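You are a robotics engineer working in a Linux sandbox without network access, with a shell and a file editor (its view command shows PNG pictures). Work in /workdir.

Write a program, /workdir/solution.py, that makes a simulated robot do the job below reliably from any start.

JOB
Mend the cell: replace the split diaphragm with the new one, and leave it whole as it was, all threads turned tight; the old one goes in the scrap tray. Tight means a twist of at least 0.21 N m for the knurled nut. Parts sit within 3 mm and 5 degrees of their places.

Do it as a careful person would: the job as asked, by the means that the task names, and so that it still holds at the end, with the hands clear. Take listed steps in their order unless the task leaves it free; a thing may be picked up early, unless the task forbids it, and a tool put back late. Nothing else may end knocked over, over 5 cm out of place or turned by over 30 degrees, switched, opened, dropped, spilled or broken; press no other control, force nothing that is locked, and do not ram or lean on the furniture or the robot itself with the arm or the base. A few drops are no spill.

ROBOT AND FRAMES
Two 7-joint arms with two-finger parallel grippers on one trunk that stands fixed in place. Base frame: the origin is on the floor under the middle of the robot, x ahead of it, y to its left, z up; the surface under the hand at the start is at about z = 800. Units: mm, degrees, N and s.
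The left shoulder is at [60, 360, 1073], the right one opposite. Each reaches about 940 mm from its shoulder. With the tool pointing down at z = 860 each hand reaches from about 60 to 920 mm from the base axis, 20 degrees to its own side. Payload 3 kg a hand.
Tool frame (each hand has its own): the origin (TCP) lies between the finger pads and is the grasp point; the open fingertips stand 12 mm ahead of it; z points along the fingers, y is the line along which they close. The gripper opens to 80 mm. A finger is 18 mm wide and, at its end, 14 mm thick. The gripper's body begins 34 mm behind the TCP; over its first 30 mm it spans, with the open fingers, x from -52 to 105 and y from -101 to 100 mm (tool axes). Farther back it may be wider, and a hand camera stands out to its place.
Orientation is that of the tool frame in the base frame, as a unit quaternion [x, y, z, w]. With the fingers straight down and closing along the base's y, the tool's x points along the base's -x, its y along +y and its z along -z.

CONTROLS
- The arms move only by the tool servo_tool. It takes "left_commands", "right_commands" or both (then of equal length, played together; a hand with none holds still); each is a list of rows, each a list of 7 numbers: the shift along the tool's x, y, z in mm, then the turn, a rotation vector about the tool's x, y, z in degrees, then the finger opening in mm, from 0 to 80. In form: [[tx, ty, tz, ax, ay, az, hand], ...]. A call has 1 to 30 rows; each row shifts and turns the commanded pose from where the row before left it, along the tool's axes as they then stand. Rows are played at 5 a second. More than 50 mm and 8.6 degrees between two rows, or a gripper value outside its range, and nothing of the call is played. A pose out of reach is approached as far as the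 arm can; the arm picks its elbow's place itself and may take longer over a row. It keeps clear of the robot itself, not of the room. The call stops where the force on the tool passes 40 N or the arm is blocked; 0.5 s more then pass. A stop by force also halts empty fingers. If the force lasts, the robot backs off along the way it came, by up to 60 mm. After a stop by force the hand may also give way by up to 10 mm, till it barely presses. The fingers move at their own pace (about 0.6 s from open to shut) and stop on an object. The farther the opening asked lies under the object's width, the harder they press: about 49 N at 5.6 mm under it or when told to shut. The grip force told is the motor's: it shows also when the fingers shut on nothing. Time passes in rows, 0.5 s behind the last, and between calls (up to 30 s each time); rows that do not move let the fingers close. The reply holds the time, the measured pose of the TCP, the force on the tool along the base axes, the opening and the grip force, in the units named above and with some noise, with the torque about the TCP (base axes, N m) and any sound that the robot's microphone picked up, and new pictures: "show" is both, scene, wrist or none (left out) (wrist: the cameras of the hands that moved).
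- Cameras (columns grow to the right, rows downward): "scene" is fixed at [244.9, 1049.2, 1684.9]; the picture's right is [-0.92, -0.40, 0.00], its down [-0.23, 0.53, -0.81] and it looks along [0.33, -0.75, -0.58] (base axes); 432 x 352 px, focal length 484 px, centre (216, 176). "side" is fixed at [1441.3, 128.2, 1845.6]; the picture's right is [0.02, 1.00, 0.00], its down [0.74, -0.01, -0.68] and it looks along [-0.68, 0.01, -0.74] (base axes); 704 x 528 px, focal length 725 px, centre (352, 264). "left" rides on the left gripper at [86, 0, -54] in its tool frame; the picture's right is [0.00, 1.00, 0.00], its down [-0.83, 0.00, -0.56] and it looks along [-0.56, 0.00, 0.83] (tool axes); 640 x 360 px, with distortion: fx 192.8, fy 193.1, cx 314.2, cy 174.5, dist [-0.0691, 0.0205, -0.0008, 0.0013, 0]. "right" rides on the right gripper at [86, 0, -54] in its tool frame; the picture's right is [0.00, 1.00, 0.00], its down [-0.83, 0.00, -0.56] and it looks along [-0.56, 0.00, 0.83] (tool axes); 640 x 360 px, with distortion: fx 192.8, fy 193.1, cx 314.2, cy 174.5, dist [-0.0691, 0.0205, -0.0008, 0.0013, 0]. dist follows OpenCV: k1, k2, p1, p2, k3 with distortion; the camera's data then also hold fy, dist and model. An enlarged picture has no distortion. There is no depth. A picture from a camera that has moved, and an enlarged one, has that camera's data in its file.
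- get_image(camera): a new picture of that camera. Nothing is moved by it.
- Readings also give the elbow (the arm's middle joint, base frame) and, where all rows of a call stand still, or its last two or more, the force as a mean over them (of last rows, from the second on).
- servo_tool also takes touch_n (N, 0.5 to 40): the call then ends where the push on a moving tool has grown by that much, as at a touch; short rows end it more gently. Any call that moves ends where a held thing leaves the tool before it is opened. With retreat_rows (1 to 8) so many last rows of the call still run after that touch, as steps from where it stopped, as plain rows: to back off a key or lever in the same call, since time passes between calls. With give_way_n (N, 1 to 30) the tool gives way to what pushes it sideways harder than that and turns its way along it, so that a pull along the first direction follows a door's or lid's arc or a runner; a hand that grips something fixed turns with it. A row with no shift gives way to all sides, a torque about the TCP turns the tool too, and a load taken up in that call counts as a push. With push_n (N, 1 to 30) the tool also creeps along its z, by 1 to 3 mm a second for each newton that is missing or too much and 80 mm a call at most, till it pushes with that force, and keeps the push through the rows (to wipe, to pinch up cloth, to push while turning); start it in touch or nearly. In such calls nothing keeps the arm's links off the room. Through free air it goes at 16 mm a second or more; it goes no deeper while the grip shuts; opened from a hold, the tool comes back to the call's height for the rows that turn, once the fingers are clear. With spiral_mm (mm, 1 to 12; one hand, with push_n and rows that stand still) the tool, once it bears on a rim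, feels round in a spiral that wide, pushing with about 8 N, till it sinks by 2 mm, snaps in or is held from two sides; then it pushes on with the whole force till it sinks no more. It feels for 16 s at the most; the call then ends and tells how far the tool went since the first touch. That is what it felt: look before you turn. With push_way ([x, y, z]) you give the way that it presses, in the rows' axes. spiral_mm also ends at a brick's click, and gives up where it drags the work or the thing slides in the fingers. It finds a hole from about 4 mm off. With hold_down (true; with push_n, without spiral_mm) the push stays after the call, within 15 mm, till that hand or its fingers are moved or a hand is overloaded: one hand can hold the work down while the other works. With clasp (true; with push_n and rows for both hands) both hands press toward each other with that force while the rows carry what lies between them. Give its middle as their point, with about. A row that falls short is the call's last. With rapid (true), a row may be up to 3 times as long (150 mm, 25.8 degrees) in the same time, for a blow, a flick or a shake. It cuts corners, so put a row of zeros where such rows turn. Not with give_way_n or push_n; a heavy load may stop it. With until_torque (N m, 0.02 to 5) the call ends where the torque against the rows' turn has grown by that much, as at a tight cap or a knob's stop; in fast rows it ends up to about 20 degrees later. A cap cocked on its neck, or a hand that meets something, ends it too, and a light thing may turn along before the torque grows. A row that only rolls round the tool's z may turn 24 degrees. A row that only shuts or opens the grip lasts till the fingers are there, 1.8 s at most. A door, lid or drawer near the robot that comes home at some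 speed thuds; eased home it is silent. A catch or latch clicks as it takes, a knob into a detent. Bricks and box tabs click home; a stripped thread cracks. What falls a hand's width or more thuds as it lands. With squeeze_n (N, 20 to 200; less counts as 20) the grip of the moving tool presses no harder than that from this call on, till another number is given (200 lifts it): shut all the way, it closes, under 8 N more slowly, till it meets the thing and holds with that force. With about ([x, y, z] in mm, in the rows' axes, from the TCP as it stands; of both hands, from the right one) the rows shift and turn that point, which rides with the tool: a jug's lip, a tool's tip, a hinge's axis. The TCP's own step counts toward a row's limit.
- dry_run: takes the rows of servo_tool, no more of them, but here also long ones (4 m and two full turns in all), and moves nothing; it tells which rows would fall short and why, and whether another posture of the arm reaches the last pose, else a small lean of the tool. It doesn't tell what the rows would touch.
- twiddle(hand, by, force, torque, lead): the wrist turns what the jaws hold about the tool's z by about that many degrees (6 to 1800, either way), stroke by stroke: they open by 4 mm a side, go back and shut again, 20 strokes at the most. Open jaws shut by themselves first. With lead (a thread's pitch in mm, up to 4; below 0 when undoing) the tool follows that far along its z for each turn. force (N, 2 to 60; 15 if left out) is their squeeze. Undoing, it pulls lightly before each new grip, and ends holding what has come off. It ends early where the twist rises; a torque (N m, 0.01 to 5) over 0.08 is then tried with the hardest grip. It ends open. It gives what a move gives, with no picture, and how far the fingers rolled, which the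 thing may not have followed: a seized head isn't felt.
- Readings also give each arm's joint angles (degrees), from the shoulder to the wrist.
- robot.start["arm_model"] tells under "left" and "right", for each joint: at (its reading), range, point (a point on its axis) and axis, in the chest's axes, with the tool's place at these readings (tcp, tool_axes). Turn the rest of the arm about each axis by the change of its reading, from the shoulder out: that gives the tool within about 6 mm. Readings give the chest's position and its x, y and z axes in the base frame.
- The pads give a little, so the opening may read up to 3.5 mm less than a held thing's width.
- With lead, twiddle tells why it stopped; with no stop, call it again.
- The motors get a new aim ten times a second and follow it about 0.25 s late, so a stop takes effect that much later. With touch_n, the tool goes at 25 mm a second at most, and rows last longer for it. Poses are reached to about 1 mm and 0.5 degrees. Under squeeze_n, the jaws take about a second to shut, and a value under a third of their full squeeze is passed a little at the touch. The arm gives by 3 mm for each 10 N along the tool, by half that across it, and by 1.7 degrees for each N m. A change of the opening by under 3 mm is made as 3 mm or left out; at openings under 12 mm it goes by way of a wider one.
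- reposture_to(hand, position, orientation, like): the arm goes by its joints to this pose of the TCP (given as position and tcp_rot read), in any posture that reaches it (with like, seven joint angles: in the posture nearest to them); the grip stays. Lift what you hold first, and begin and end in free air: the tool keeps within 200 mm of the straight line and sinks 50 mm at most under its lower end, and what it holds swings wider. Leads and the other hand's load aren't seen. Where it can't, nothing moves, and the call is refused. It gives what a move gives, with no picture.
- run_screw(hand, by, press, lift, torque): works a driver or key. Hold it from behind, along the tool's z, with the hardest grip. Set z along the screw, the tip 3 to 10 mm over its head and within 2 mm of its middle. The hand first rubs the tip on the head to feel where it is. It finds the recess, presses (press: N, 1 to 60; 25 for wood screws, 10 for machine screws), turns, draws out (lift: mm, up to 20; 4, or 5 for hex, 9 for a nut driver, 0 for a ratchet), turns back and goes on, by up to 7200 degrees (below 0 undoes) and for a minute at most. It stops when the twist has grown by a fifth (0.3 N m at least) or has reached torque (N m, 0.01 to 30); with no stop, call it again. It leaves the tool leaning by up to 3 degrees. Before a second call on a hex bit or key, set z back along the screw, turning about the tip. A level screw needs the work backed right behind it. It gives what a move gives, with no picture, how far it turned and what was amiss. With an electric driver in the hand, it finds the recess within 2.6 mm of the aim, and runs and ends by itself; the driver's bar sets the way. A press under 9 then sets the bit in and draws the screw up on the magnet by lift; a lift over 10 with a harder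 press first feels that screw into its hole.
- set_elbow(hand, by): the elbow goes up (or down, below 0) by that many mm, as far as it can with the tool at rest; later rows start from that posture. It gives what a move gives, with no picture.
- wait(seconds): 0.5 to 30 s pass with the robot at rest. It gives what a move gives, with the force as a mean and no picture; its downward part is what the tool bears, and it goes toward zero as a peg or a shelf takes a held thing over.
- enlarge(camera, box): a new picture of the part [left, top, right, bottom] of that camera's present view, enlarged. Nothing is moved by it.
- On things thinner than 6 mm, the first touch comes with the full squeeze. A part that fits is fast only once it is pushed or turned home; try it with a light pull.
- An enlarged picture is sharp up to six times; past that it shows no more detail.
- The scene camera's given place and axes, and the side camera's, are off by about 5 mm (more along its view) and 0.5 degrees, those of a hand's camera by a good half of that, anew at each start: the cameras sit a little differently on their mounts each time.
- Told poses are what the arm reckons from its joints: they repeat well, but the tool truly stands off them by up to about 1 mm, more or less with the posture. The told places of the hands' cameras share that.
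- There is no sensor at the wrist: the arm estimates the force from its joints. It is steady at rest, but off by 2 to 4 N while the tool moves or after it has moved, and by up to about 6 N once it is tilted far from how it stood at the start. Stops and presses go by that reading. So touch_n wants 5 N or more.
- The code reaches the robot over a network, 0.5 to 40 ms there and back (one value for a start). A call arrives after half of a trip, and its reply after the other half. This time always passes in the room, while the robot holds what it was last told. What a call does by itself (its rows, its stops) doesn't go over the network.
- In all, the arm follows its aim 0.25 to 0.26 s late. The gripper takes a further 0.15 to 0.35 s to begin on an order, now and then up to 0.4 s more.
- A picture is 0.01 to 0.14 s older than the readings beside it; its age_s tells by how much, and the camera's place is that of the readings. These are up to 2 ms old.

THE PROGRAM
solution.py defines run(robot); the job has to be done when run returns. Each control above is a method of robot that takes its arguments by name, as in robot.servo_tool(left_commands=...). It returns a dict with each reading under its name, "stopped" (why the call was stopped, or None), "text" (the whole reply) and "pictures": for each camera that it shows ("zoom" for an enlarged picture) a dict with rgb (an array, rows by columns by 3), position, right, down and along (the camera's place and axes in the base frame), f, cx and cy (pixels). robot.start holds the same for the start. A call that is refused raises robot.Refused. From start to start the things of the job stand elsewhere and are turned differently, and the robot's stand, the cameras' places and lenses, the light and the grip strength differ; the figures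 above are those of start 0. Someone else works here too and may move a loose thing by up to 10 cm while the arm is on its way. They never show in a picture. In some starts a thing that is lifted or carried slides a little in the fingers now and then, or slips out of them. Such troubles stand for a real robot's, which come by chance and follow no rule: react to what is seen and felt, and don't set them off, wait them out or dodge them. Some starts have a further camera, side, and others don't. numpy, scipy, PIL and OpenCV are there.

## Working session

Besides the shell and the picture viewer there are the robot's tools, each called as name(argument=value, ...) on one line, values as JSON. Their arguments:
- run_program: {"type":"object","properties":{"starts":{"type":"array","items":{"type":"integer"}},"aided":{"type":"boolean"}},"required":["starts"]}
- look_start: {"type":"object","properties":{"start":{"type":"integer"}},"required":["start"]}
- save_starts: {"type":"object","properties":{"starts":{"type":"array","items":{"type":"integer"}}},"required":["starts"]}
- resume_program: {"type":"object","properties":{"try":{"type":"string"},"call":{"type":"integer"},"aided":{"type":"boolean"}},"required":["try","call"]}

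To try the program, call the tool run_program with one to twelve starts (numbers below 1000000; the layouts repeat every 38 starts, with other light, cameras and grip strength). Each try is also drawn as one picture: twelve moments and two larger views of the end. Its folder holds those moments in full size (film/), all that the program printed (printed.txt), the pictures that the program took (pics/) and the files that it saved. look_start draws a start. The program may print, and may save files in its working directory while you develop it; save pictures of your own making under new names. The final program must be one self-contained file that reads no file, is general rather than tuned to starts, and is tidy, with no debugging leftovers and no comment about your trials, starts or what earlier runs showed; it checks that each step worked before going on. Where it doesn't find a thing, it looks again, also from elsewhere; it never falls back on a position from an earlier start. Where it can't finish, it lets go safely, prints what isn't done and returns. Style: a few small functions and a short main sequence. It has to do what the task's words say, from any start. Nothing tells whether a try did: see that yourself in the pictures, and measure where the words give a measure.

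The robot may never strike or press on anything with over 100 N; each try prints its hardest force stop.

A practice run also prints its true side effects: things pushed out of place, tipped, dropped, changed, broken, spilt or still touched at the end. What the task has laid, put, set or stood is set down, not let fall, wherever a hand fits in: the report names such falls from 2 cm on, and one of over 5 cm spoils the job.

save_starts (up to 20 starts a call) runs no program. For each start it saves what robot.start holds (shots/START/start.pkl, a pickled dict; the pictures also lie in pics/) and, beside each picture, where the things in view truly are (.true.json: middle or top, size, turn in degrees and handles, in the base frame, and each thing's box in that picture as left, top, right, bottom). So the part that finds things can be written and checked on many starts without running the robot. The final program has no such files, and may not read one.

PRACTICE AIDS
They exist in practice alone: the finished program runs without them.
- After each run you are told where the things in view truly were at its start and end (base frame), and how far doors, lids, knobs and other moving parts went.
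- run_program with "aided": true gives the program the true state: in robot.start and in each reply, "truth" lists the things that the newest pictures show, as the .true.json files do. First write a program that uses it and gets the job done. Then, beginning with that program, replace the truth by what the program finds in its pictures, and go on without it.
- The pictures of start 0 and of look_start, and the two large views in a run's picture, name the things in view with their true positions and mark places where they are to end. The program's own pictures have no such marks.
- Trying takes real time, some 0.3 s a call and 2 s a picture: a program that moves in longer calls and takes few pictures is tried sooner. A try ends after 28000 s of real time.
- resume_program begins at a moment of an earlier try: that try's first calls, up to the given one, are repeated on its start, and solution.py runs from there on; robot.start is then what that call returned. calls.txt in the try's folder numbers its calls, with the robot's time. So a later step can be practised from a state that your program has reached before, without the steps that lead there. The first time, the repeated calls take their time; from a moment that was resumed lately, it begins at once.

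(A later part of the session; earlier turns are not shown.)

```bash
cd /workdir && cat src/c_arm.py
```

```text
# The arms

class Arm:
    """One arm with its gripper and camera. `aim` is the pose that it was last told to take."""

    def __init__(self, robot, side):
        start, picture = robot.start, robot.start['pictures'][side]
        self.robot, self.side, self.reading = robot, side, start
        self.sense = 1 if side == 'left' else -1   # the arms mirror each other
        self.shoulder = start['chest position'] + np.dot(start['arm_model'][side]['point'][0], start['chest axes'])
        self.home = level_pose(self.shoulder * [1, 1.4, 1] + [320, 0, 0], OVERHEAD + 30)
        self.level = 0.0   # how much higher the arm reads the cell than the heights above have it
        self.aim, self.gap = self.pose(), 80.0
        self.load, self.grip = None, np.zeros(6)   # what it holds, and its pose in that part's frame
        self.mount, self.grey = np.zeros(6), np.median(picture['rgb'][:150, 160:480], (0, 1))
        axes = attitude(self.aim).as_matrix()
        self.camera = View({**picture, 'position': (picture['position'] - self.aim[:3]) @ axes,
                            **{name: picture[name] @ axes for name in ('right', 'down', 'along')}}, self.mount)

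    def read(self, name):
        return self.reading[f'{self.side}_{name}']

    def twist(self):
        return self.read('ft_torque')[2]

    def pose(self):
        position = np.array(self.read('position')) - [0, 0, self.level]
        roll, pitch, yaw = (Rotation.from_quat(self.read('tcp_rot')) * DOWN.inv()).as_euler('xyz', degrees=True)
        unwound = self.bearing(position) + self.sense * self.read('joint angles')[6]
        return np.r_[position, roll, pitch, unwound + wrap(yaw - unwound)]

    def bearing(self, point):
        return np.degrees(np.arctan2(point[1] - self.shoulder[1], point[0] - self.shoulder[0]))

    def yaws(self, point):
        """The yaws that the wrist allows over a point."""
        return self.bearing(point) + np.sort(self.sense * np.arange(-186, 91, 6))

    def overreach(self, poses):
        """How far each pose lies outside the arm's reach, be it too far from the shoulder or too close."""
        x, y, z = np.einsum('ni,nij->jn', self.shoulder - poses[:, :3], attitude(poses).as_matrix())
        wrist = np.hypot(np.hypot(x, y) - 88, z - 207)
        return np.maximum(wrist - 711, 270 - wrist)

    def within_reach(self, pose, obstacles=np.empty((0, 3))):
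        """The pose, shifted on its line to the shoulder as far as need be to lie in reach and clear."""
        shifts = np.array(sorted(range(-500, 300, 4), key=abs))
        poses = pose + shifts[:, None] * np.r_[heading(self.bearing(pose)), 0, 0, 0]
        return next((near for near in poses[self.overreach(poses) < 0] if clearance(near[None], obstacles, 80) > 25), self.home)

    def play(self, rows, **options):
        self.reading = self.robot.servo_tool(**{f'{self.side}_commands': np.asarray(rows, float).tolist()}, **options)

    def follow(self, path, **options):
        """Goes through the poses of a path; False if the touch asked for in the options ended it early."""
        poses = np.vstack([self.aim, path])
        tool = attitude(poses) * DOWN
        rows = np.c_[tool[:-1].inv().apply(np.diff(poses[:, :3], axis=0)),
                     (tool[:-1].inv() * tool[1:]).as_rotvec(degrees=True), np.full(len(path), self.gap)]
        rapid = np.any((np.linalg.norm(rows[:, 3:6], axis=1) > 8.5) & (np.abs(rows[:, [0, 1, 3, 4]]).max(1) > 1e-6))
        self.aim = poses[-1]
        for first in range(0, len(rows), 30):
            self.play(rows[first:first + 30], rapid=bool(rapid), **options)
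            if self.reading['stopped']:
                line = np.linspace(poses[:-1], poses[1:], 50).reshape(-1, 6)
                self.aim = line[np.linalg.norm(line - self.pose(), axis=1).argmin()]
                break
        self.check_load()
        if self.reading['stopped'] and not options:
            raise Setback(f'the {self.side} arm was stopped on its way')
        if np.linalg.norm(self.pose()[:3] - self.aim[:3]) > 15 and not self.reading['stopped']:
            self.aim = self.pose()
            raise Setback(f'the {self.side} arm fell short')
        return not self.reading['stopped']

    def move(self, *corners, step=40, **options):
        """Goes in straight lines through the corners, with a short halt at each."""
        path = [self.aim]
        for corner in corners:
            change = np.abs(corner - path[-1])
            count = int(max(np.linalg.norm(change[:3]) / step, change[3:5].sum() / 5, change[5] / 18)) + 1
            path += [*np.linspace(path[-1], corner, count + 1)[1:], corner]
        return self.follow(path[1:], **options)

    def swing(self, top, grip, yaw, step=24, hop=0):
        """Turns about the upright through `top`, till the hand has this grip on a part that lies there at `yaw`."""
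        begin = self.aim[5] - grip[5]
        path = hand_poses(top, grip, np.linspace(begin, yaw, int(abs(yaw - begin) / step) + 2))
        path[:, 2] = np.linspace(self.aim[2], path[-1, 2], len(path))
        self.follow([*raised(path, hop), path[-1]] if hop else path[1:])
        if not self.load:
            self.aim = (self.aim + self.pose()) / 2

    def lower(self, pose, entry=0):
        """Comes down gently to `entry` over a pose, trimming its aim as it goes; False if it touched on the way."""
        for height in (entry + 12, entry + 4, entry):
            if not self.move(raised(pose, height), step=5, touch_n=8):
                return False
            if height > entry:
                self.aim[:3] = self.pose()[:3]
        return True

    def press(self, pose, force):
        """Goes down to a pose and beyond, till it pushes with `force`; gives how far over the pose it then is."""
        self.move(raised(pose, -4 - 0.3 * force), step=2, touch_n=force)
        return self.pose()[2] - pose[2]

    def touch_down(self, pose):
        """Goes down to a light touch that is expected at a pose; gives how far over the pose that came."""
        return self.press(pose, 6) if self.move(raised(pose, 8), step=5, touch_n=6) else self.pose()[2] - pose[2]

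    def untwist(self):
        """Lifts an elbow that has swung out, and unwinds a shoulder that has gone round towards its stops."""
        if abs(self.read('joint angles')[2]) > 30:
            self.reading = self.robot.set_elbow(hand=self.side, by=300)
        self.aim = self.pose()
        if np.abs(self.read('joint angles')[1:3]).max() > 90:
            if self.aim[2] < OVERHEAD - 100:
                self.move(self.within_reach(raised(self.aim, OVERHEAD - self.aim[2])))
            self.reading = self.robot.reposture_to(
                hand=self.side, position=self.home[:3].tolist(), orientation=DOWN.as_quat().tolist(),
                like=self.robot.start[f'{self.side}_joint angles'])
            self.aim = self.pose()

    def set_fingers(self, gap, **options):
        self.gap = gap
        self.play([[0, 0, 0, 0, 0, 0, gap]], **options)

    def feels(self, part):
        """Whether the part is between the fingers."""
        return self.read('gripper_force') > (1.2 if part.soft else 8) and self.read('opening') < part.width + 4

    def take(self, part, squeeze=45):
        self.set_fingers(part.width - 9, squeeze_n=squeeze)
        if not self.feels(part):
            part.lost = True
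            self.set_fingers(part.width + 14)
            raise Setback(f'the fingers missed the {part.name}')
        self.load = part

    def release(self):
        part, self.load = self.load, None
        self.set_fingers(part.width + 9)

    def check_load(self):
        if self.load and not self.feels(self.load):
            part, self.load = self.load, None
            part.pose, part.lost = level_pose(self.pose(), TABLE + part.height, self.aim[5] - self.grip[5]), True
            raise Setback(f'the {part.name} slipped out of the fingers')

    def look(self, near=None, radius=0):
        """The view of the hand's camera: all of it, or enlarged to what lies within `radius` of a pose."""
        if near is None:
            picture = self.robot.get_image(camera=self.side)['pictures'][self.side]
        else:
            hand = self.pose()
            points = np.vstack([ring(radius, near[:3] - [0, 0, depth])[:, 0] for depth in (-5, 25)])
            pixels = self.camera.project((points - hand[:3]) @ attitude(hand).as_matrix(), self.mount)
            size = np.array(self.camera.picture['rgb'].shape[1::-1])
            half = size / 2 * np.clip((np.ptp(pixels, axis=0) / size).max(), 1 / 6, 0.8)
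            middle = np.clip((pixels.min(0) + pixels.max(0)) / 2, half, size - half)
            box = [int(edge) for edge in (*(middle - half), *(middle + half))]
            picture = self.robot.enlarge(camera=self.side, box=box)['pictures']['zoom']
        return View({**picture, 'position': picture['position'] - np.array([0, 0, self.level])}, self.mount, self.grey)
```

```bash
cd /workdir && cat src/d_job.py
```

```text
# The job

class Bench:
    """What is known of the things on the table, and the ways to handle them."""

    def __init__(self, robot):
        self.arms = self.left, self.right = Arm(robot, 'left'), Arm(robot, 'right')
        self.nuts, self.flange = [make_nut() for _ in range(3)], make_flange()
        self.old, self.new = make_diaphragm('split diaphragm', BROWN), make_diaphragm('new diaphragm', BLACK)
        self.parts = [*self.nuts, self.flange, self.old, self.new]
        self.cell = self.tray = self.leaflet = None
        self.clutter = []

    # Finding things

    def lookouts(self, arm, centre):
        """Takes the hand high over a place and then over its surroundings, halting at each."""
        for offset in ((-100, 0), (-220, -80), (20, -120), (20, 160), (-140, -280), (-220, 240), (110, 0)):
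            self.travel(arm, arm.within_reach(level_pose(centre[:2] + offset, OVERHEAD)))
            yield arm.look()

    def find_cell(self):
        """Finds the cell and, by its nuts, how the left camera sits and how high the cell stands."""
        arm, centre = self.left, np.array([700.0, 120.0])
        cell = first_found('cell', (sight_cell(view, centre) for view in self.lookouts(arm, centre)))
        views = []
        for height, twist in ((OVERHEAD, 0), (960, 75), (960, -45), (960, -165)):
            self.travel(arm, arm.within_reach(level_pose(cell[:2] - (20, 0), height, arm.bearing(cell) + twist)))
            views.append(arm.look(cell, 80))
        arm.mount, cell = calibrate(views, cell, 9)
        level = self.feel(arm, level_pose(min(three_around(cell), key=lambda top: top[0]), NUT_SEAT))
        if abs(level) > 5:
            raise Setback('no nut is felt where one was seen')
        views = [View({**view.picture, 'position': view.picture['position'] - [0, 0, level]}, arm.mount) for view in views]
        arm.mount, self.cell = calibrate(views, cell, 9)
        self.left.level = self.right.level = self.left.level + level
        for nut, stud in zip(self.nuts, self.studs()):
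            nut.pose = stud
        self.flange.pose, self.old.pose = self.seat(FLANGE_SEAT), self.seat(DIAPHRAGM_SEAT)

    def find_surroundings(self):
        """Finds the leaflet, the tray and the new diaphragm, and how the right camera sits."""
        self.left.set_fingers(80)
        self.leaflet = sight_leaflet(next(self.lookouts(self.left, self.cell)), self.cell)
        self.find_tray(self.lookouts(self.left, self.cell))
        views = []
        for height in (1040, 960):
            self.travel(self.right, self.vantage(self.right, self.cell, height))
            views.append(self.right.look(self.cell, 80))
        self.right.mount, _ = calibrate(views, self.cell, 0.05)
        self.search(self.new)

    def find_tray(self, views):
        self.tray = first_found('scrap tray', (sight_tray(view, self.cell) for view in views))

    def tray_views(self, arm):
        """Views of the tray: from close over where it was, then from all around."""
        self.travel(arm, self.vantage(arm, self.tray, 990))
        yield arm.look()
        yield from self.lookouts(arm, self.tray)

    def search(self, part):
        """Looks for a part all over the table and the cell."""
        centre, tried = self.cell if part.pose is None else part.pose, []
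        twins = [middle_of(other, other.pose) for other in self.resting(but=part) if other.name == part.name]

        def allowed(view, points):
            behind = (points - self.leaflet[:3]) @ heading(self.leaflet[5] + np.array([0, 90])).T
            free = ((behind[..., 0] < 0) | (np.abs(behind[..., 1]) > LEAFLET_WIDTH / 2)) & (points[..., 0] < 980)
            free &= apart(points, self.cell) < 80 if points[0, 0, 2] > BODY else apart(points, self.cell) > 70
            return free & np.all([view.misses(points, place) > 21 for place in twins + tried], 0)

        def sightings():
            for view in self.lookouts(self.left, centre):
                for place in likely_places(view, part, centre, allowed):
                    tried.append(place)
                    pose = self.examine(part, place)
                    if pose is not None and all(np.linalg.norm(middle_of(part, pose) - twin) > 12 for twin in twins):
                        yield pose

        for arm in self.arms:
            arm.set_fingers(80)
        part.pose, part.lost = first_found(part.name, sightings()), False

    def examine(self, part, place):
        """The pose of a part that lies about a place in any way, from two close views; None if it is not there."""
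        height, views = place[2] + 130, []
        arm = min(self.arms, key=lambda arm: max(apart(self.vantage(arm, place, height), place), 50))
        for twist in (45, -45):
            self.travel(arm, self.vantage(arm, place, height, twist))
            views.append(arm.look(place, part.radius + 30))
        pose = sight(views, part, tumbled(part, place), 22, tilt=8, least=0.52)
        if pose is None:
            return None
        face = placed(ring(0.4 * part.width, (0, 0, -5)), pose)
        return pose if views[0].shows(part.colour, face).mean() > 0.3 else None

    def confirm(self, arm, part, heights=(0, -2, 2)):
        """Measures a part where it is thought to lie."""
        pose = sight([arm.look(part.pose, part.radius + 15)], part, [raised(part.pose, by) for by in heights], 15)
        if pose is None:
            part.lost = True
            raise Setback(f'the {part.name} is not where it was expected')
        part.pose = pose

    def feel(self, arm, top, push=0):
        """How far over `top` the shut fingertips meet something; they push it down if it is too high."""
        self.travel(arm, raised(top, FINGERTIP + HOVER))
        arm.set_fingers(0)
        height = arm.touch_down(raised(top, FINGERTIP))
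        if push and height > 1.5:
            height = arm.press(raised(top, FINGERTIP), push)
        arm.move(raised(top, FINGERTIP + HOVER))
        return height

    # Planning

    def seat(self, height):
        return level_pose(self.cell, height, self.cell[5])

    def studs(self):
        """The poses of the nuts when they are run down."""
        return [level_pose(top, NUT_SEAT) for top in three_around(self.cell)]

    def leaflet_points(self):
        face = sheet([0, -LEAFLET_WIDTH / 2, 0], [0, LEAFLET_WIDTH, 0], [LEAFLET_DEPTH, 0, LEAFLET_HEIGHT], 12)
        return placed(face, self.leaflet)

    def obstacles(self, but=None):
        """Points on all that the hand has to keep clear of."""
        points = [np.empty((0, 3)), *self.clutter]
        if self.cell is not None:
            studs = three_around(self.seat(0))
            rings = [ring(67, self.seat(BODY)[:3]), ring(23, self.seat(BOSS)[:3])]
            rings += [ring(radius, stud + [0, 0, top]) for stud in studs for radius, top in ((9, 858), (4, STUD_TIP))]
            fitting = sheet([-8, -102, 833], [16, 0, 0], [0, 35, 0], 8)
            points += [np.vstack(rings)[:, 0], placed(fitting, self.seat(0)), placed(border(170, 178), self.seat(PLATE))]
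        if self.leaflet is not None:
            points.append(self.leaflet_points())
        if self.tray is not None:
            points += [placed(border(*np.subtract(TRAY_SIZE, wall)), self.tray) for wall in (0, 8)]
        return np.vstack(points + [body(part, part.pose) for part in self.resting(but)])

    def resting(self, but):
        """The parts that lie in known places."""
        return [part for part in self.parts if not (part is but or part.pose is None or part.lost or self.holder(part))]

    def holder(self, part):
        return next((arm for arm in self.arms if arm.load is part), None)

    def rate(self, arm, part, top, grip, yaws=None):
        """The part's yaw at `top` that suits the hand best with this grip, and its cost: infinite if none will do."""
        allowed = arm.yaws(top) - grip[5]
        yaws = allowed if yaws is None else np.array([yaw for yaw in yaws if allowed[0] - 8 < yaw < allowed[-1] + 8])
        if not len(yaws):
            return 0, np.inf
        poses = hand_poses(top, grip, yaws)
        room, overreach = clearance(poses, self.obstacles(but=part), part.width + 11), arm.overreach(poses)
        cost = np.abs(poses[:, 5] - arm.bearing(top)) / 30 + 60 / np.clip(room, 1, 20) + (overreach > -8)
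        cost[(room < 3) | (overreach > 0)] = np.inf
        return yaws[cost.argmin()], cost.min()

    def suits(self, *arguments):
        return np.isfinite(self.rate(*arguments)[1])

    def choose_grip(self, part, tops, arms, leans):
        """The arm and the grip that best suit the part at all of the tops, or None."""
        choices = [(arm, nominal_grip(lean)) for arm in arms for lean in leans]
        costs = [abs(grip[4]) / 2 + sum(self.rate(arm, part, top, grip)[1] for top in tops) for arm, grip in choices]
        return choices[np.argmin(costs)] if np.isfinite(min(costs)) else None

    def vantage(self, arm, target, height, twist=0):
        """The pose at this height, in reach and clear, that is closest to standing over a target."""
        return arm.within_reach(level_pose(target, height, arm.bearing(target) + twist), self.obstacles())

    def free_spot(self, part, near, margin=42):
        """The place on the table, with this margin free around the part, that is closest to `near`."""
        points = grid(level_pose(near, TABLE + part.height), 240, 10).reshape(-1, 3)
        taken = self.obstacles(but=part)
        room = np.array([apart(taken, point).min() for point in points]) - max(part.radius + 20, part.width / 2 + margin)
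        cramped = 50 * np.maximum(-room, 0) + 3 * np.maximum(530 - apart(points, self.left.shoulder), 0)
        spot = points[(apart(points, np.asarray(near)) + cramped).argmin()]
        return level_pose(spot, spot[2])

    def stroke(self, stud):
        """The grip on a nut, and the first and last yaw of the longest turn that the left hand can give it."""
        for lean in (0, 5, 8, 12, 16):
            grip, yaws = nominal_grip(lean, 4.9), self.left.yaws(stud)
            poses = hand_poses(stud, grip, yaws)
            yaws = yaws[(self.left.overreach(poses) < -4) & (clearance(poses, self.leaflet_points(), 40) > 6)]
            longest = max(np.split(yaws, np.flatnonzero(np.diff(yaws) > 7) + 1), key=len)
            if len(longest) > 17:
                return grip, longest[0], longest[-1]
        raise Setback('there is no room to turn a nut')

    # Moving things

    def travel(self, arm, goal):
        """Sends the other arm home, and this one to a pose, as low as it safely can go."""
        for mover, end in [(other, other.home) for other in self.arms if other is not arm] + [(arm, goal)]:
            if np.allclose(mover.aim, end):
                continue
            mover.untwist()
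            path, obstacles = np.linspace(mover.aim, end, 25), self.obstacles()
            for height in (880, 930, 980, OVERHEAD):
                path[:, 2] = max(height, mover.aim[2], end[2])
                if clearance(path, obstacles, mover.gap, mover.load).min() > 12:
                    break
            mover.move(mover.within_reach(path[0]), mover.within_reach(path[-1]), end, step=25 if mover.load else 40)

    def pick(self, part, arm, grip, yaws=None):
        """Takes hold of a part and lifts it; gives its pose in the hand."""
        yaw, _ = self.rate(arm, part, part.pose, grip, yaws)
        expected = part.pose
        self.travel(arm, raised(hand_poses(expected, grip, [yaw])[0], 60))
        arm.set_fingers(part.width + 14)
        self.confirm(arm, part)
        if apart(part.pose, expected) > 5:
            raise Setback(f'the {part.name} has moved')
        pose = hand_poses(part.pose, grip, [yaw])[0]
        if not arm.lower(pose) and arm.pose()[2] > pose[2] + 3:
            raise Setback(f'something is in the way of the {part.name}')
        arm.take(part)
        arm.grip = relative(arm.pose(), level_pose(part.pose, part.pose[2], part.pose[5] if part.ears else yaw))
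        held = relative(part.pose, arm.pose())
        if not arm.move(raised(arm.aim, HOVER), step=5, touch_n=20):
            arm.release()
            raise Setback(f'the {part.name} does not come free')
        return held

    def stand_up(self, part):
        """Picks a tumbled part up and sets it down as upright as the hand can lean, for it to topple the rest."""
        tilt, facing = tilt_of(part.pose)
        choices = []
        for arm, yaw, pitch in product(self.arms, facing + np.arange(-540, 541, 90 if 20 < tilt < 160 else 30), (*PITCHES, -10, 0, 20)):
            grip, end, awkwardness = tumbled_grip(part, yaw, pitch)
            choices.append((self.rate(arm, part, part.pose, grip, [yaw])[1] + awkwardness / 2, arm, grip, yaw, end))
        cost, arm, grip, yaw, pitch = min(choices, key=lambda choice: choice[0])
        if np.isinf(cost):
            raise Setback(f'no hand gets at the {part.name}')
        held = self.pick(part, arm, grip, [yaw])
        spot = self.free_spot(part, RELAY, 100)
        pose = np.r_[spot[:3], 0, pitch, arm.bearing(spot) - arm.sense * 135]
        pose[2] += TABLE - body(part, absolute(held, pose))[:, 2].min()
        self.travel(arm, raised(pose, HOVER))
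        arm.touch_down(pose)
        arm.release()
        part.pose, part.lost = absolute(held, pose), True
        arm.move(raised(arm.aim, 60), step=10)

    def fetch(self, part, top, arms, leans=SLIGHT_LEANS):
        """Gets a part into one of the arms, held so as to suit `top`; by way of the table if no grip suits both ends."""
        for _ in range(12):
            arm = self.holder(part)
            if part.lost:
                self.search(part)
            elif arm is None and tilt_of(part.pose)[0] > 10:
                self.stand_up(part)
            elif arm is None:
                choice = (self.choose_grip(part, [part.pose, top], arms, leans)
                          or self.choose_grip(part, [part.pose], self.arms, LEANS))
                if choice is None:
                    part.lost = True
                    raise Setback(f'no hand gets at the {part.name}')
                self.pick(part, *choice)
            elif arm in arms and abs(arm.grip[4]) < max(np.abs(leans)) + 6 and self.suits(arm, part, top, arm.grip):
                return arm
            else:
                self.set_down(arm, self.free_spot(part, RELAY))
        raise Setback(f'no grip on the {part.name} suits its place')

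    def hover(self, arm, top, yaws=None):
        """Carries the arm's load over `top` and measures its grip anew; gives the load's yaw and whether it was seen."""
        part = arm.load
        yaw, cost = self.rate(arm, part, top, arm.grip, yaws)
        if np.isinf(cost):
            raise Setback(f'the {part.name} cannot be brought to its place in this grip')
        self.travel(arm, raised(hand_poses(top, arm.grip, [yaw])[0], HOVER))
        near = level_pose(top, top[2] + HOVER, yaw)
        oval = min(1, (arm.read('opening') + 0.3 + 0.035 * arm.read('gripper_force')) / part.width) if part.soft else 1
        guesses = [near + [0, 0, by, 0, pitch, 0] for by in (0, -4) for pitch in (0, -8, 8)]
        pose = sight([arm.look(near, part.radius + 6)], part, guesses, 10, 6, oval)
        if pose is not None:
            arm.grip = relative(arm.pose(), pose)
        return yaw, pose is not None

    def let_go(self, arm, pose):
        """Opens the fingers, backs away and checks that the part stays."""
        part = arm.load
        arm.release()
        part.pose = pose
        arm.move(raised(arm.aim, 60), step=20)
        self.confirm(arm, part)

    def set_down(self, arm, top):
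        """Sets the arm's load down on a flat place."""
        yaw, _ = self.hover(arm, top)
        if arm.touch_down(hand_poses(top, arm.grip, [yaw])[0]) > 10:
            self.clutter.append(ring(arm.load.radius, top[:3])[:, 0])
            raise Setback(f'something lies where the {arm.load.name} was to go')
        self.let_go(arm, level_pose(top, top[2], yaw))

    def insert(self, arm, top, entry, yaws=None):
        """Lowers the arm's load onto a seat that it first meets `entry` over `top`; gives its yaw there."""
        part = arm.load
        yaw, seen = self.hover(arm, top, yaws)
        if not seen or not self.suits(arm, part, top, arm.grip, [yaw]):
            self.set_down(arm, self.parking(part))
            raise Setback(f'the {part.name} sat badly in the fingers')
        pose = hand_poses(top, arm.grip, [yaw])[0]
        if arm.lower(pose, entry + 2) and any(arm.press(pose, force) < 1.3 for force in (8, 25)):
            return yaw
        arm.move(raised(pose, HOVER), step=5, touch_n=32)
        raise Setback(f'the {part.name} does not go home')

    # The steps

    def parking(self, part):
        return self.free_spot(part, self.cell[:2] + (-90, 140))

    def lay_aside(self, part):
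        if part.lost:
            self.search(part)
        if self.holder(part) or apart(part.pose, self.cell) < 100 + part.radius:
            spot = self.parking(part)
            self.set_down(self.fetch(part, spot, [self.left]), spot)

    def scrap(self):
        """Lays the split diaphragm in the scrap tray."""
        def floor():
            return level_pose(self.tray, TRAY_FLOOR + self.old.height)

        arm = self.fetch(self.old, floor(), self.arms, SLIGHT_LEANS + (20, -20))
        self.find_tray(self.tray_views(arm))
        self.set_down(arm, floor())
        self.find_tray(self.tray_views(arm))
        if apart(self.old.pose, self.tray) > 35:
            raise Setback('the split diaphragm lies outside the tray')

    def fit(self, part, height, entry):
        """Puts the new diaphragm or the flange on the cell."""
        seat = self.seat(height)
        if part.lost:
            self.search(part)
        if self.holder(part) or not sits(part, seat):
            arm = self.fetch(part, seat, [self.left])
            yaw = self.insert(arm, seat, entry, seat[5] + np.arange(-360, 361, 360) if part.ears else None)
            self.let_go(arm, level_pose(seat, height, yaw))
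        if part.soft and apart(part.pose, seat) < 2.2:
            part.pose[2] = height + self.feel(self.left, level_pose(seat, height, self.left.aim[5]), push=28)
        if not sits(part, seat):
            raise Setback(f'the {part.name} does not sit right')

    def go_to_nut(self, stud, grip, yaw):
        pose = hand_poses(stud, grip, [yaw])[0]
        self.travel(self.left, raised(pose, HOVER))
        self.left.set_fingers(37)
        if not self.left.lower(pose):
            raise Setback('the fingers do not get around the nut')

    def unscrew(self, nut, stud):
        """Turns a nut till a light pull lifts it off its stud."""
        arm, (grip, first, last) = self.left, self.stroke(stud)
        if nut.lost:
            self.search(nut)
        if arm.load or not on_stud(nut, stud):
            return
        lead = (last - first) * PITCH / 360
        self.go_to_nut(stud, grip, first)
        for _ in range(int(1.5 * THREAD / (last - first))):
            arm.take(nut, 200)
            height = arm.pose()[2]
            arm.swing(raised(stud, lead + 2.5), grip, last)
            if arm.pose()[2] - height > lead + 1.4 and arm.move(raised(arm.aim, 20), step=5, touch_n=10):
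                arm.grip = raised(grip, NUT_SEAT - NUT_LOOSE)
                return
            arm.release()
            arm.swing(stud, grip, first, hop=4)
        raise Setback('a nut does not come off')

    def start_nut(self, nut, stud):
        """Sets a nut on its stud and gives it a first turn."""
        arm, (grip, first, last) = self.left, self.stroke(stud)
        loose = level_pose(stud, NUT_LOOSE)
        self.fetch(nut, loose, [arm], [-grip[4]])
        self.insert(arm, loose, 3.5, [last - 3])
        arm.swing(raised(loose, -(last - first) * PITCH / 360 - 1.5), arm.grip, first + 3, step=12)
        self.let_go(arm, loose)

    def screw_on(self, nut, stud):
        """Turns a nut down its stud, in a light grip, till it bears on the flange."""
        arm, (grip, first, last) = self.left, self.stroke(stud)
        if nut.lost:
            self.search(nut)
        if arm.load or not on_stud(nut, stud):
            self.start_nut(nut, stud)
        lead = (last - first) * PITCH / 360
        self.go_to_nut(raised(stud, lead + 1), grip, last)
        for turned in np.arange(last - first, 1.5 * THREAD, last - first):
            arm.take(nut, 25)
            arm.swing(stud, grip, first)
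            twist = arm.twist()
            arm.release()
            if twist - arm.twist() > 0.13 or turned > THREAD - 200:
                nut.pose = stud
                self.confirm(arm, nut, (0, -1.5, 2, 4, 6))
                if nut.pose[2] < NUT_SEAT + 0.8:
                    return
            arm.swing(raised(stud, lead + (turned < 600)), grip, last, hop=4)
        raise Setback('a nut does not run down')

    def tighten(self, nut, stud):
        """Turns a nut in small steps, in a firm grip, and checks the twist that it withstood over three of them."""
        arm, (grip, first, last) = self.left, self.stroke(stud)
        begin, twists = min(last, first + 190), [0, 0]
        self.go_to_nut(stud, grip, begin)
        arm.take(nut)
        for yaw in begin - np.arange(3, 100, 3):
            arm.swing(stud, grip, yaw)
            twists.append(arm.twist())
            if np.mean(twists[-3:]) > TIGHT_ENOUGH:
                break
        arm.release()
        if np.convolve(twists, np.ones(3) / 3).max() - arm.twist() < TIGHT:
            raise Setback('a nut does not come tight')

    def withdraw(self):
        """Sets down whatever is still held, and takes the hands away."""
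        for arm in self.arms:
            if arm.load:
                self.set_down(arm, self.free_spot(arm.load, RELAY))
        self.travel(self.left, self.left.home)


def sits(part, seat):
    return np.linalg.norm(part.pose[:3] - seat[:3]) < 2.2 and tilt_of(part.pose)[0] < 3


def on_stud(nut, stud):
    return apart(nut.pose, stud) < 3 and tilt_of(nut.pose)[0] < 10


def first_found(name, sightings):
    pose = next((pose for pose in sightings if pose is not None), None)
    if pose is None:
        raise Setback(f'the {name} is nowhere to be seen')
    return pose


def attempt(robot, name, step):
    """Tries a step till it works; False if it never does."""
    for _ in range(TRIES):
        try:
            step()
            return True
        except (Setback, robot.Refused) as trouble:
            print(f'A try to {name} failed: {trouble}.')
    return False


def plan(bench):
    """The steps of the job, each with its name."""
    yield 'find the cell', bench.find_cell
    yield 'find the tray and the new diaphragm', bench.find_surroundings
    fasteners = list(zip(bench.nuts, bench.studs()))
    for nut, stud in fasteners:
        yield 'undo a nut', partial(bench.unscrew, nut, stud)
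        yield 'lay the nut aside', partial(bench.lay_aside, nut)
    yield 'lift the flange off', partial(bench.lay_aside, bench.flange)
    yield 'scrap the split diaphragm', bench.scrap
    yield 'fit the new diaphragm', partial(bench.fit, bench.new, DIAPHRAGM_SEAT, BOSS + 11 - DIAPHRAGM_SEAT)
    yield 'fit the flange', partial(bench.fit, bench.flange, FLANGE_SEAT, STUD_TIP + 21 - FLANGE_SEAT)
    for nut, stud in fasteners:
        yield 'screw a nut on', partial(bench.screw_on, nut, stud)
    for nut, stud in fasteners:
        yield 'tighten a nut', partial(bench.tighten, nut, stud)


def run(robot):
    bench = Bench(robot)
    undone = next((name for name, step in plan(bench) if not attempt(robot, name, step)), None)
    attempt(robot, 'take the hands away', bench.withdraw)
    print(f'Not done: {undone}, and all steps after it.' if undone else 'The cell is mended.')
```

```bash
cd /workdir && cat src/z_dbg.py exp_drop.py ev.sh lg.sh sb.sh sl.sh rs.sh; cat off.py; cat vw2.py
```

```text
# ---- development only ----
import pickle as _pk, time as _tm, traceback as _tb
np.set_printoptions(suppress=True, precision=2, linewidth=250)
_LOG = open('log.txt', 'w'); _V = []; _S = {}
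def _log(*a):
    print('%6.1f' % _S.get('t', 0), *a, file=_LOG, flush=True)
class _Robot:
    def __init__(s, r): s.r = r; s.start = r.start; s.Refused = r.Refused; s.n = 0
    def __getattr__(s, name):
        def call(**k):
            s.n += 1
            try: r = getattr(s.r, name)(**k)
            except s.Refused as e:
                _log('REFUSED', name, k, e); raise
            _S['t'] = r.get('time_s', _S.get('t', 0)); _S['n'] = s.n
            if name == 'servo_tool':
                h = 'left' if 'left_commands' in k else 'right'
                ex = [l for l in r['text'].split('\n') if not l.startswith(('left_', 'right_', 'chest', 'time_s', 'left joints', 'right joints'))]
                _log('  #%d' % s.n, h[0], len(k[h + '_commands']), {a: b for a, b in k.items() if 'commands' not in a and b}, 'p', r[h + '_position'], 'F', r[h + '_contact_force'], 'T', r[h + '_ft_torque'], 'o', r[h + '_opening'], r[h + '_gripper_force'], 'j', np.round(r[h + '_joint angles']).astype(int).tolist(), (r['stopped'] or '')[:90], [e[:200] for e in ex if e[:40] != (r['stopped'] or '')[:40]] or '')
            elif name in ('set_elbow', 'reposture_to', 'wait'):
                h = k.get('hand', 'left'); _log('  #%d' % s.n, name, h[0], 'p', r[h + '_position'], 'F', r[h + '_contact_force'], 'T', r[h + '_ft_torque'], 'j', np.round(r[h + '_joint angles']).astype(int).tolist())
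            else: _S['truth'] = r.get('truth')
            return r
        return call
_look, _sight, _fit, _run, _plan, _cal = Arm.look, sight, fit, run, plan, calibrate
def _look2(s, near=None, radius=0):
    v = _look(s, near, radius); v.n = _S['n']
    _V.append(dict(n=_S['n'], side=s.side, pic={k: x for k, x in v.picture.items() if k != 'rgb'}, jpg=cv2.imencode('.png', np.asarray(v.picture['rgb']))[1], mount=s.mount.copy(), grey=s.grey, near=near, truth=_S.get('truth'), hand=s.pose(), load=s.load and s.load.name, sights=[]))
    if near is None and _S.get('bench') and any(p.lost for p in _S['bench'].parts): _log('TRUTH', [(t['name'][:9], t['centre'], t['tilt']) for t in _S.get('truth') or [] if 'centre' in t and any(p.lost and p.name.split()[-1] in t['name'] for p in _S['bench'].parts)])
    return v
Arm.look = _look2
def fit(*a, **k):
    r = _fit(*a, **k); _S.setdefault('fits', []).append(r); return r
_refine, _likely = refine, likely_places
def refine(*a):
    r = _refine(*a); _S.setdefault('refined', []).append(r); return r
def likely_places(view, part, *a):
    r = _likely(view, part, *a); _log('LIKELY #%d' % view.n, part.name, [p[:3] for p in r]); return r
def sight(views, part, guesses, *a, **k):
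    _S['refined'] = []; r = _sight(views, part, guesses, *a, **k); near = guesses[0]
    R = sorted(_S['refined'], key=lambda f: -f[1].sum() / np.sqrt(len(f[1]))); best = R[0]
    rival = next((f for f in R if abs(attitude(f[0]).as_matrix()[:, 2] @ attitude(best[0]).as_matrix()[:, 2] - 1) > 0.1), None)
    tr = [(t['name'][:9], t['centre'], t['tilt']) for t in _S.get('truth') or [] if 'centre' in t and np.hypot(*(np.array(t['centre'][:2]) - near[:2])) < 35 and part.name.split()[-1] in t['name']]
    _log('SIGHT #%d' % views[-1].n, part.name, len(views), 'near', near[:3], '->', 'OK' if r is not None else 'NONE', 'mid', middle_of(part, best[0]), 'tilt', tilt_of(best[0]).round(), 'yaw %.0f q%.0f%% e%.0f' % (best[0][5], 100 * best[1].mean(), best[1].sum() / np.sqrt(len(best[1]))),
         'rival %.0f %.1f' % (tilt_of(rival[0])[0], rival[1].sum() / np.sqrt(len(rival[1]))) if rival else '', tr)
    _V[-1]['sights'].append((part.name, [v.n for v in views], guesses if len(guesses) < 9 else guesses[:1], a, k, r, (best[0], best[1].mean())))
    return r
_feel = Bench.feel
def _feel2(s, arm, top, **k):
    r = _feel(s, arm, top, **k); _log('FELT', top[:3], '%.2f' % r, s.new.pose); return r
Bench.feel = _feel2
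def calibrate(*a):
    r = _cal(*a); _log('CAL', r, 'q %.2f' % _S['fits'][-1][1]); return r
_RESUME = None
def _state(bench, index):
    return dict(index=index, n=_S['n'], start={**bench.left.robot.start, 'truth': None, 'pictures': {h: {**p, 'rgb': cv2.imencode('.png', np.full(p['rgb'].shape, getattr(bench, h).grey, np.uint8))[1]} for h, p in bench.left.robot.start['pictures'].items() if h in ('left', 'right')}},
        bench={k: getattr(bench, k) for k in ('cell', 'tray', 'leaflet', 'clutter')}, parts=[(p.pose, p.lost) for p in bench.parts],
        arms=[dict(level=a.level, mount=a.mount, grey=a.grey, aim=a.aim, gap=a.gap, grip=a.grip, reading={k: v for k, v in a.reading.items() if k not in ('pictures', 'truth')}, load=bench.parts.index(a.load) if a.load else None) for a in bench.arms])
def plan(bench):
    _S['bench'] = bench
    if _RESUME:
        vars(bench).update(_RESUME['bench'])
        for p, (p.pose, p.lost) in zip(bench.parts, _RESUME['parts']): pass
        for a, d in zip(bench.arms, _RESUME['arms']):
            vars(a).update(d); a.load = None if d['load'] is None else bench.parts[d['load']]
    for index, (name, step) in enumerate(_plan(bench)):
        if _RESUME and index <= _RESUME['index']: continue
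        _log('=====', name, 'call', _S.get('n'))
        def logged(step=step):
            try: return step()
            except Setback as e:
                _log('SETBACK', e); raise
        yield name, logged
        if 'tray' in name: _log('tray', bench.tray, 'leaflet', bench.leaflet, 'new', bench.new.pose, 'level', bench.left.level)
        _pk.dump(_state(bench, index), open('state_%d.pkl' % _S['n'], 'wb'))
def run(robot):
    robot = _Robot(robot)
    if _RESUME:
        robot.start, robot.n = _RESUME['start'], _RESUME['n']; _S['n'] = robot.n
        for p in robot.start['pictures'].values(): p['rgb'] = cv2.imdecode(p['rgb'], 1)
    try: _run(robot)
    except Exception: print(_tb.format_exc()); _log(_tb.format_exc())
    finally: _pk.dump(_V, open('views.pkl', 'wb'))

# experiment: let go of things on purpose, to practise the recovery
COUNTS = dict(nut=3, flange=2, cup=3)
def _drop(bench, part, rng, on_cell, pitch=0):
    arm = bench.holder(part)
    angle = rng.uniform(70, 250)
    place = bench.cell[:3] + (rng.uniform(30, 100) if on_cell else rng.uniform(100, 170)) * heading(angle)
    pose = arm.within_reach(level_pose(place, rng.uniform(905, 935) + 30 * bool(pitch), arm.bearing(place) + (-135 if pitch else rng.uniform(-30, 30))) + [0, 0, 0, 0, pitch, 0])
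    bench.travel(arm, pose)
    arm.load, arm.gap = None, part.width + 6
    part.pose, part.lost = level_pose(pose, TABLE + part.height, pose[5] - arm.grip[5]), True
    _log('DROP', part.name, 'at', pose[:3] - np.r_[bench.cell[:2], 0])
    arm.move(pose + np.r_[75 * heading(rng.uniform(110, 250)), 0, 0, 0], step=25)
def _trials(bench, part, top, count, rng, tip=False):
    for k in range(count):
        def back(): bench.fetch(part, top, [bench.left]); _, seen = bench.hover(bench.left, bench.parking(part)); _log('BACK', part.name, seen, bench.left.grip)
        yield 'get it', back
        yield 'drop %s %d' % (part.name, k), partial(_drop, bench, part, rng, k % 2, 48 * (tip and k % 2 == 0))
    if count: yield 'get it', back
_plan0 = _plan
def _plan(bench):
    rng = np.random.default_rng(int(bench.right.aim[0] * 1000 + bench.left.grey.sum() * 77))
    steps = _plan0(bench)
    for k, (name, step) in enumerate(steps):
        if k == 3:
            yield from _trials(bench, bench.nuts[0], level_pose(bench.studs()[0], NUT_LOOSE), COUNTS['nut'], rng)
            if not COUNTS['cup']: yield name, step; return
        if name == 'lift the flange off': yield from _trials(bench, bench.flange, bench.seat(FLANGE_SEAT), COUNTS['flange'], rng)
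        if name == 'fit the new diaphragm':
            yield from _trials(bench, bench.new, bench.seat(DIAPHRAGM_SEAT), COUNTS['cup'], rng, True)
            yield name, step; return
        yield name, step
#!/bin/bash
# ./ev.sh RUN FROM N [w]: the events of a log
grep -nE "TRUTH|LIKELY|DROP|SIGHT|SETBACK|BACK|FELT|reposture|=====" /workdir/runs/$1/log.txt | awk -F: -v f=${2:-0} '$1>=f' | head -${3:-40} | sed -e "s/ q 0\.\([0-9]*\)/ q\1%/" -e "s/array//g" -e "s/'[a-z ]*', //g" -e "s/\([0-9]\)\.[0-9]* *\([],  ]\)/\1\2/g; s/  */ /g" -e "s/, /,/g" -e "s/\[ /[/g; s/ \]/]/g" -e "s/[()]//g" | cut -c1-${4:-170}
#!/bin/bash
# ./lg.sh RUN FROM_PATTERN N
sed -n "/$2/,\$p" /workdir/runs/$1/log.txt | head -${3:-60} | sed -e "s/stopped in row \([0-9]*\) ([a-z]* hand): /STOP r\1 /" -e "s/the force on the tool changed by as much as was asked.*/touch/" -e "s/'//g" -e "s/, /,/g" -e "s/  */ /g" | cut -c1-${4:-230}
#!/bin/bash
# ./sb.sh RUN BEFORE AFTER [width]: the log round each setback
grep -n -B$2 -A$3 "SETBACK" /workdir/runs/$1/log.txt | sed -e "s/stopped in row \([0-9]*\) ([a-z]* hand): /STOP r\1 /" -e "s/the force on the tool changed by as much as was asked.*/touch/" -e "s/'//g" -e "s/, /,/g" -e "s/  */ /g" -e "s/ T \[[^]]*\]//" | cut -c1-${4:-200}
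#!/bin/bash
# ./sl.sh RUN FROM TO [width]: lines of the log
sed -n "$2,$3p" /workdir/runs/$1/log.txt | sed -e "s/stopped in row \([0-9]*\) ([a-z]* hand): /STOP r\1 /" -e "s/the force on the tool changed by as much as was asked.*/touch/" -e "s/'//g" -e "s/, /,/g" -e "s/  */ /g" -e "s/ T \[[^]]*\]//" -e "s/.stops so far.*//" | cut -c1-${4:-170}
#!/bin/bash
# ./rs.sh RUN CALL [extra.py]: a debug build that goes on from a saved state
cd /workdir
python3 -c "
import base64,zlib,sys
print('import base64 as _b, zlib as _z\n_RESUME = _pk.loads(_z.decompress(_b.b64decode(%r)))' % base64.b64encode(zlib.compress(open('runs/$1/state_$2.pkl','rb').read())))" > /tmp/resume.py
./mk.sh dbg "/tmp/resume.py $3"
import pickle,sys,numpy as np
np.set_printoptions(suppress=True, precision=2, linewidth=220)
exec(''.join(open('/workdir/src/'+f).read() for f in ('a_base.py','b_vision.py')))
def load(run):
    V=pickle.load(open(f'/workdir/runs/{run}/views.pkl','rb'))
    for v in V: v['view']=View({**v['pic'],'rgb':cv2.imdecode(v['jpg'],1)},v['mount'],v['grey'])
    return V
def draw(view,edges,name=None):
    im=np.ascontiguousarray(view.picture['rgb'][...,::-1]).copy()
    for p in view.project(edges[:,0]): cv2.circle(im,(int(round(p[0]*16)),int(round(p[1]*16))),16,(0,255,0),-1,cv2.LINE_AA,4)
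    if name: cv2.imwrite(name,im)
    return im
# python3 vw2.py RUN:n RUN:n ... : montage of saved views, plain
exec(open('/workdir/off.py').read())
ims=[]; cache={}
for a in sys.argv[1:]:
    run,n=a.split(':')
    if run not in cache: cache={run:load(run)}
    for v in cache[run]:
        if v['n']==int(n):
            im=cv2.resize(np.ascontiguousarray(v['view'].picture['rgb'][...,::-1]),(640,360)); cv2.putText(im,a,(5,20),0,0.6,(0,255,255),2); ims.append(im)
c=min(len(ims),2 if len(ims)<5 else 3)
while len(ims)%c: ims.append(ims[0]*0)
cv2.imwrite('/tmp/m.png',np.vstack([np.hstack(ims[i:i+c]) for i in range(0,len(ims),c)]))
```

```bash
cd /workdir && ls runs | tail -12; ./ev.sh 022_start12 0 400 | tail -45
```

```text
020_start89
020_start95
020_start96
021_start67
022_start0
022_start12
022_start13
022_start23
022_start25
022_start30
022_start7
022_start8
400: 741 SIGHT #371 new diaphragm 1 near [471 36 846] -> OK mid [471 36 840] tilt [0 141] yaw -32 q96% e 7 [[472,37,841],0]
401: 741 BACK new diaphragm True [-0 0 4 0 -0 -0]
402: 741 ===== drop new diaphragm 0 call 371
404: 745 DROP new diaphragm at [-125 84 958]
406: 746 ===== get it call 373
410: 753 TRUTH [[584,167,811],168,[506,-115,809],0]
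411: 753 LIKELY #377 new diaphragm [[579,170,805],[834,552,805],[761,381,805]]
414: 759 SIGHT #381 new diaphragm 2 near [579 170 807] -> OK mid [583 167 812] tilt [13 -96] yaw -160 q85% e 9 rival 32 8 [[584,167,811],168]
417: 768 SIGHT #384 new diaphragm 1 near [583 168 817] -> OK mid [583 166 807] tilt [13 -95] yaw -160 q76% e 6 [[584,167,811],168]
432: 799 TRUTH [[291,-120,805],180,[506,-115,809],0]
433: 799 LIKELY #399 new diaphragm [[287,-117,805],[633,144,860],[128,-204,805]]
438: 807 SIGHT #405 new diaphragm 2 near [287 -117 807] -> OK mid [290 -119 806] tilt [2 132] yaw 158 q96% e 11 rival 25 10 [[291,-120,805],180]
442: 817 SIGHT #409 new diaphragm 1 near [290 -119 812] -> OK mid [291 -117 806] tilt [2 137] yaw 158 q71% e 5 [[291,-120,805],180]
450: 831 SIGHT #417 new diaphragm 1 near [471 36 846] -> OK mid [474 35 838] tilt [0 -140] yaw -32 q96% e 7 [[474,35,839],180]
451: 831 BACK new diaphragm True [-2 -0 5 0 -0 -0]
452: 831 ===== drop new diaphragm 1 call 417
454: 834 DROP new diaphragm at [-47 -21 923]
456: 835 ===== get it call 419
460: 840 TRUTH [[471,-17,821],141,[506,-116,809],0]
461: 840 LIKELY #423 new diaphragm [[472,-15,805],[753,-404,805],[798,-404,805]]
464: 846 SIGHT #427 new diaphragm 2 near [472 -15 807] -> OK mid [470 -16 820] tilt [33 -95] yaw 278 q79% e 9 rival 6 6 [[471,-17,821],141]
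468: 862 SIGHT #431 new diaphragm 1 near [470 -13 825] -> OK mid [469 -14 817] tilt [33 -95] yaw 278 q51% e 4 [[471,-17,821],141]
483: 894 TRUTH [[291,-119,805],180,[506,-116,809],0]
484: 894 LIKELY #446 new diaphragm [[287,-118,805],[629,145,860],[188,-227,805]]
489: 902 SIGHT #452 new diaphragm 2 near [287 -118 807] -> OK mid [290 -119 807] tilt [2 114] yaw 132 q94% e 11 rival 33 10 [[291,-119,805],180]
493: 911 SIGHT #456 new diaphragm 1 near [291 -119 812] -> OK mid [289 -119 805] tilt [3 110] yaw 132 q80% e 6 [[291,-119,805],180]
501: 925 SIGHT #464 new diaphragm 1 near [471 36 846] -> OK mid [472 35 839] tilt [0 132] yaw -32 q96% e 7 [[472,35,840],180]
502: 925 BACK new diaphragm True [-1 -0 4 0 -0 0]
503: 925 ===== drop new diaphragm 2 call 464
505: 930 DROP new diaphragm at [-27 135 960]
507: 931 ===== get it call 466
511: 937 TRUTH [[615,230,820],144,[506,-116,809],0]
512: 937 LIKELY #470 new diaphragm [[620,232,805],[852,556,805],[621,82,860]]
515: 943 SIGHT #474 new diaphragm 2 near [620 232 807] -> OK mid [613 230 820] tilt [37 2] yaw -11 q92% e 10 rival 29 8 [[615,230,820],144]
518: 951 SIGHT #477 new diaphragm 1 near [610 230 824] -> OK mid [612 229 821] tilt [37 2] yaw -11 q92% e 7 [[615,230,820],144]
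533: 980 TRUTH [[295,-122,805],180,[506,-116,809],0]
534: 980 LIKELY #492 new diaphragm [[291,-121,805],[642,145,860],[195,-231,805]]
539: 988 SIGHT #498 new diaphragm 2 near [291 -121 807] -> OK mid [294 -122 807] tilt [2 117] yaw 150 q94% e 11 rival 55 9 [[295,-122,805],180]
543: 997 SIGHT #502 new diaphragm 1 near [294 -122 812] -> OK mid [295 -123 802] tilt [2 119] yaw 150 q78% e 6 [[295,-122,805],180]
551:1011 SIGHT #510 new diaphragm 1 near [471 36 846] -> OK mid [470 38 839] tilt [1 138] yaw -32 q95% e 7 [[471,38,839],180]
552:1011 BACK new diaphragm True [1 0 5 0 -1 -0]
553:1011 ===== fit the new diaphragm call 510
555:1015 SIGHT #512 new diaphragm 1 near [631 66 893] -> OK mid [632 66 886] tilt [0 -4] yaw 3 q94% e 7 [[632,66,886],179]
562:1024 SIGHT #519 new diaphragm 1 near [631 66 858] -> OK mid [632 66 860] tilt [0 -175] yaw 3 q89% e 7 [[632,66,860],180]
568:1032 FELT [631 66 858] 0 [632 66 865 -0 0 2]
```

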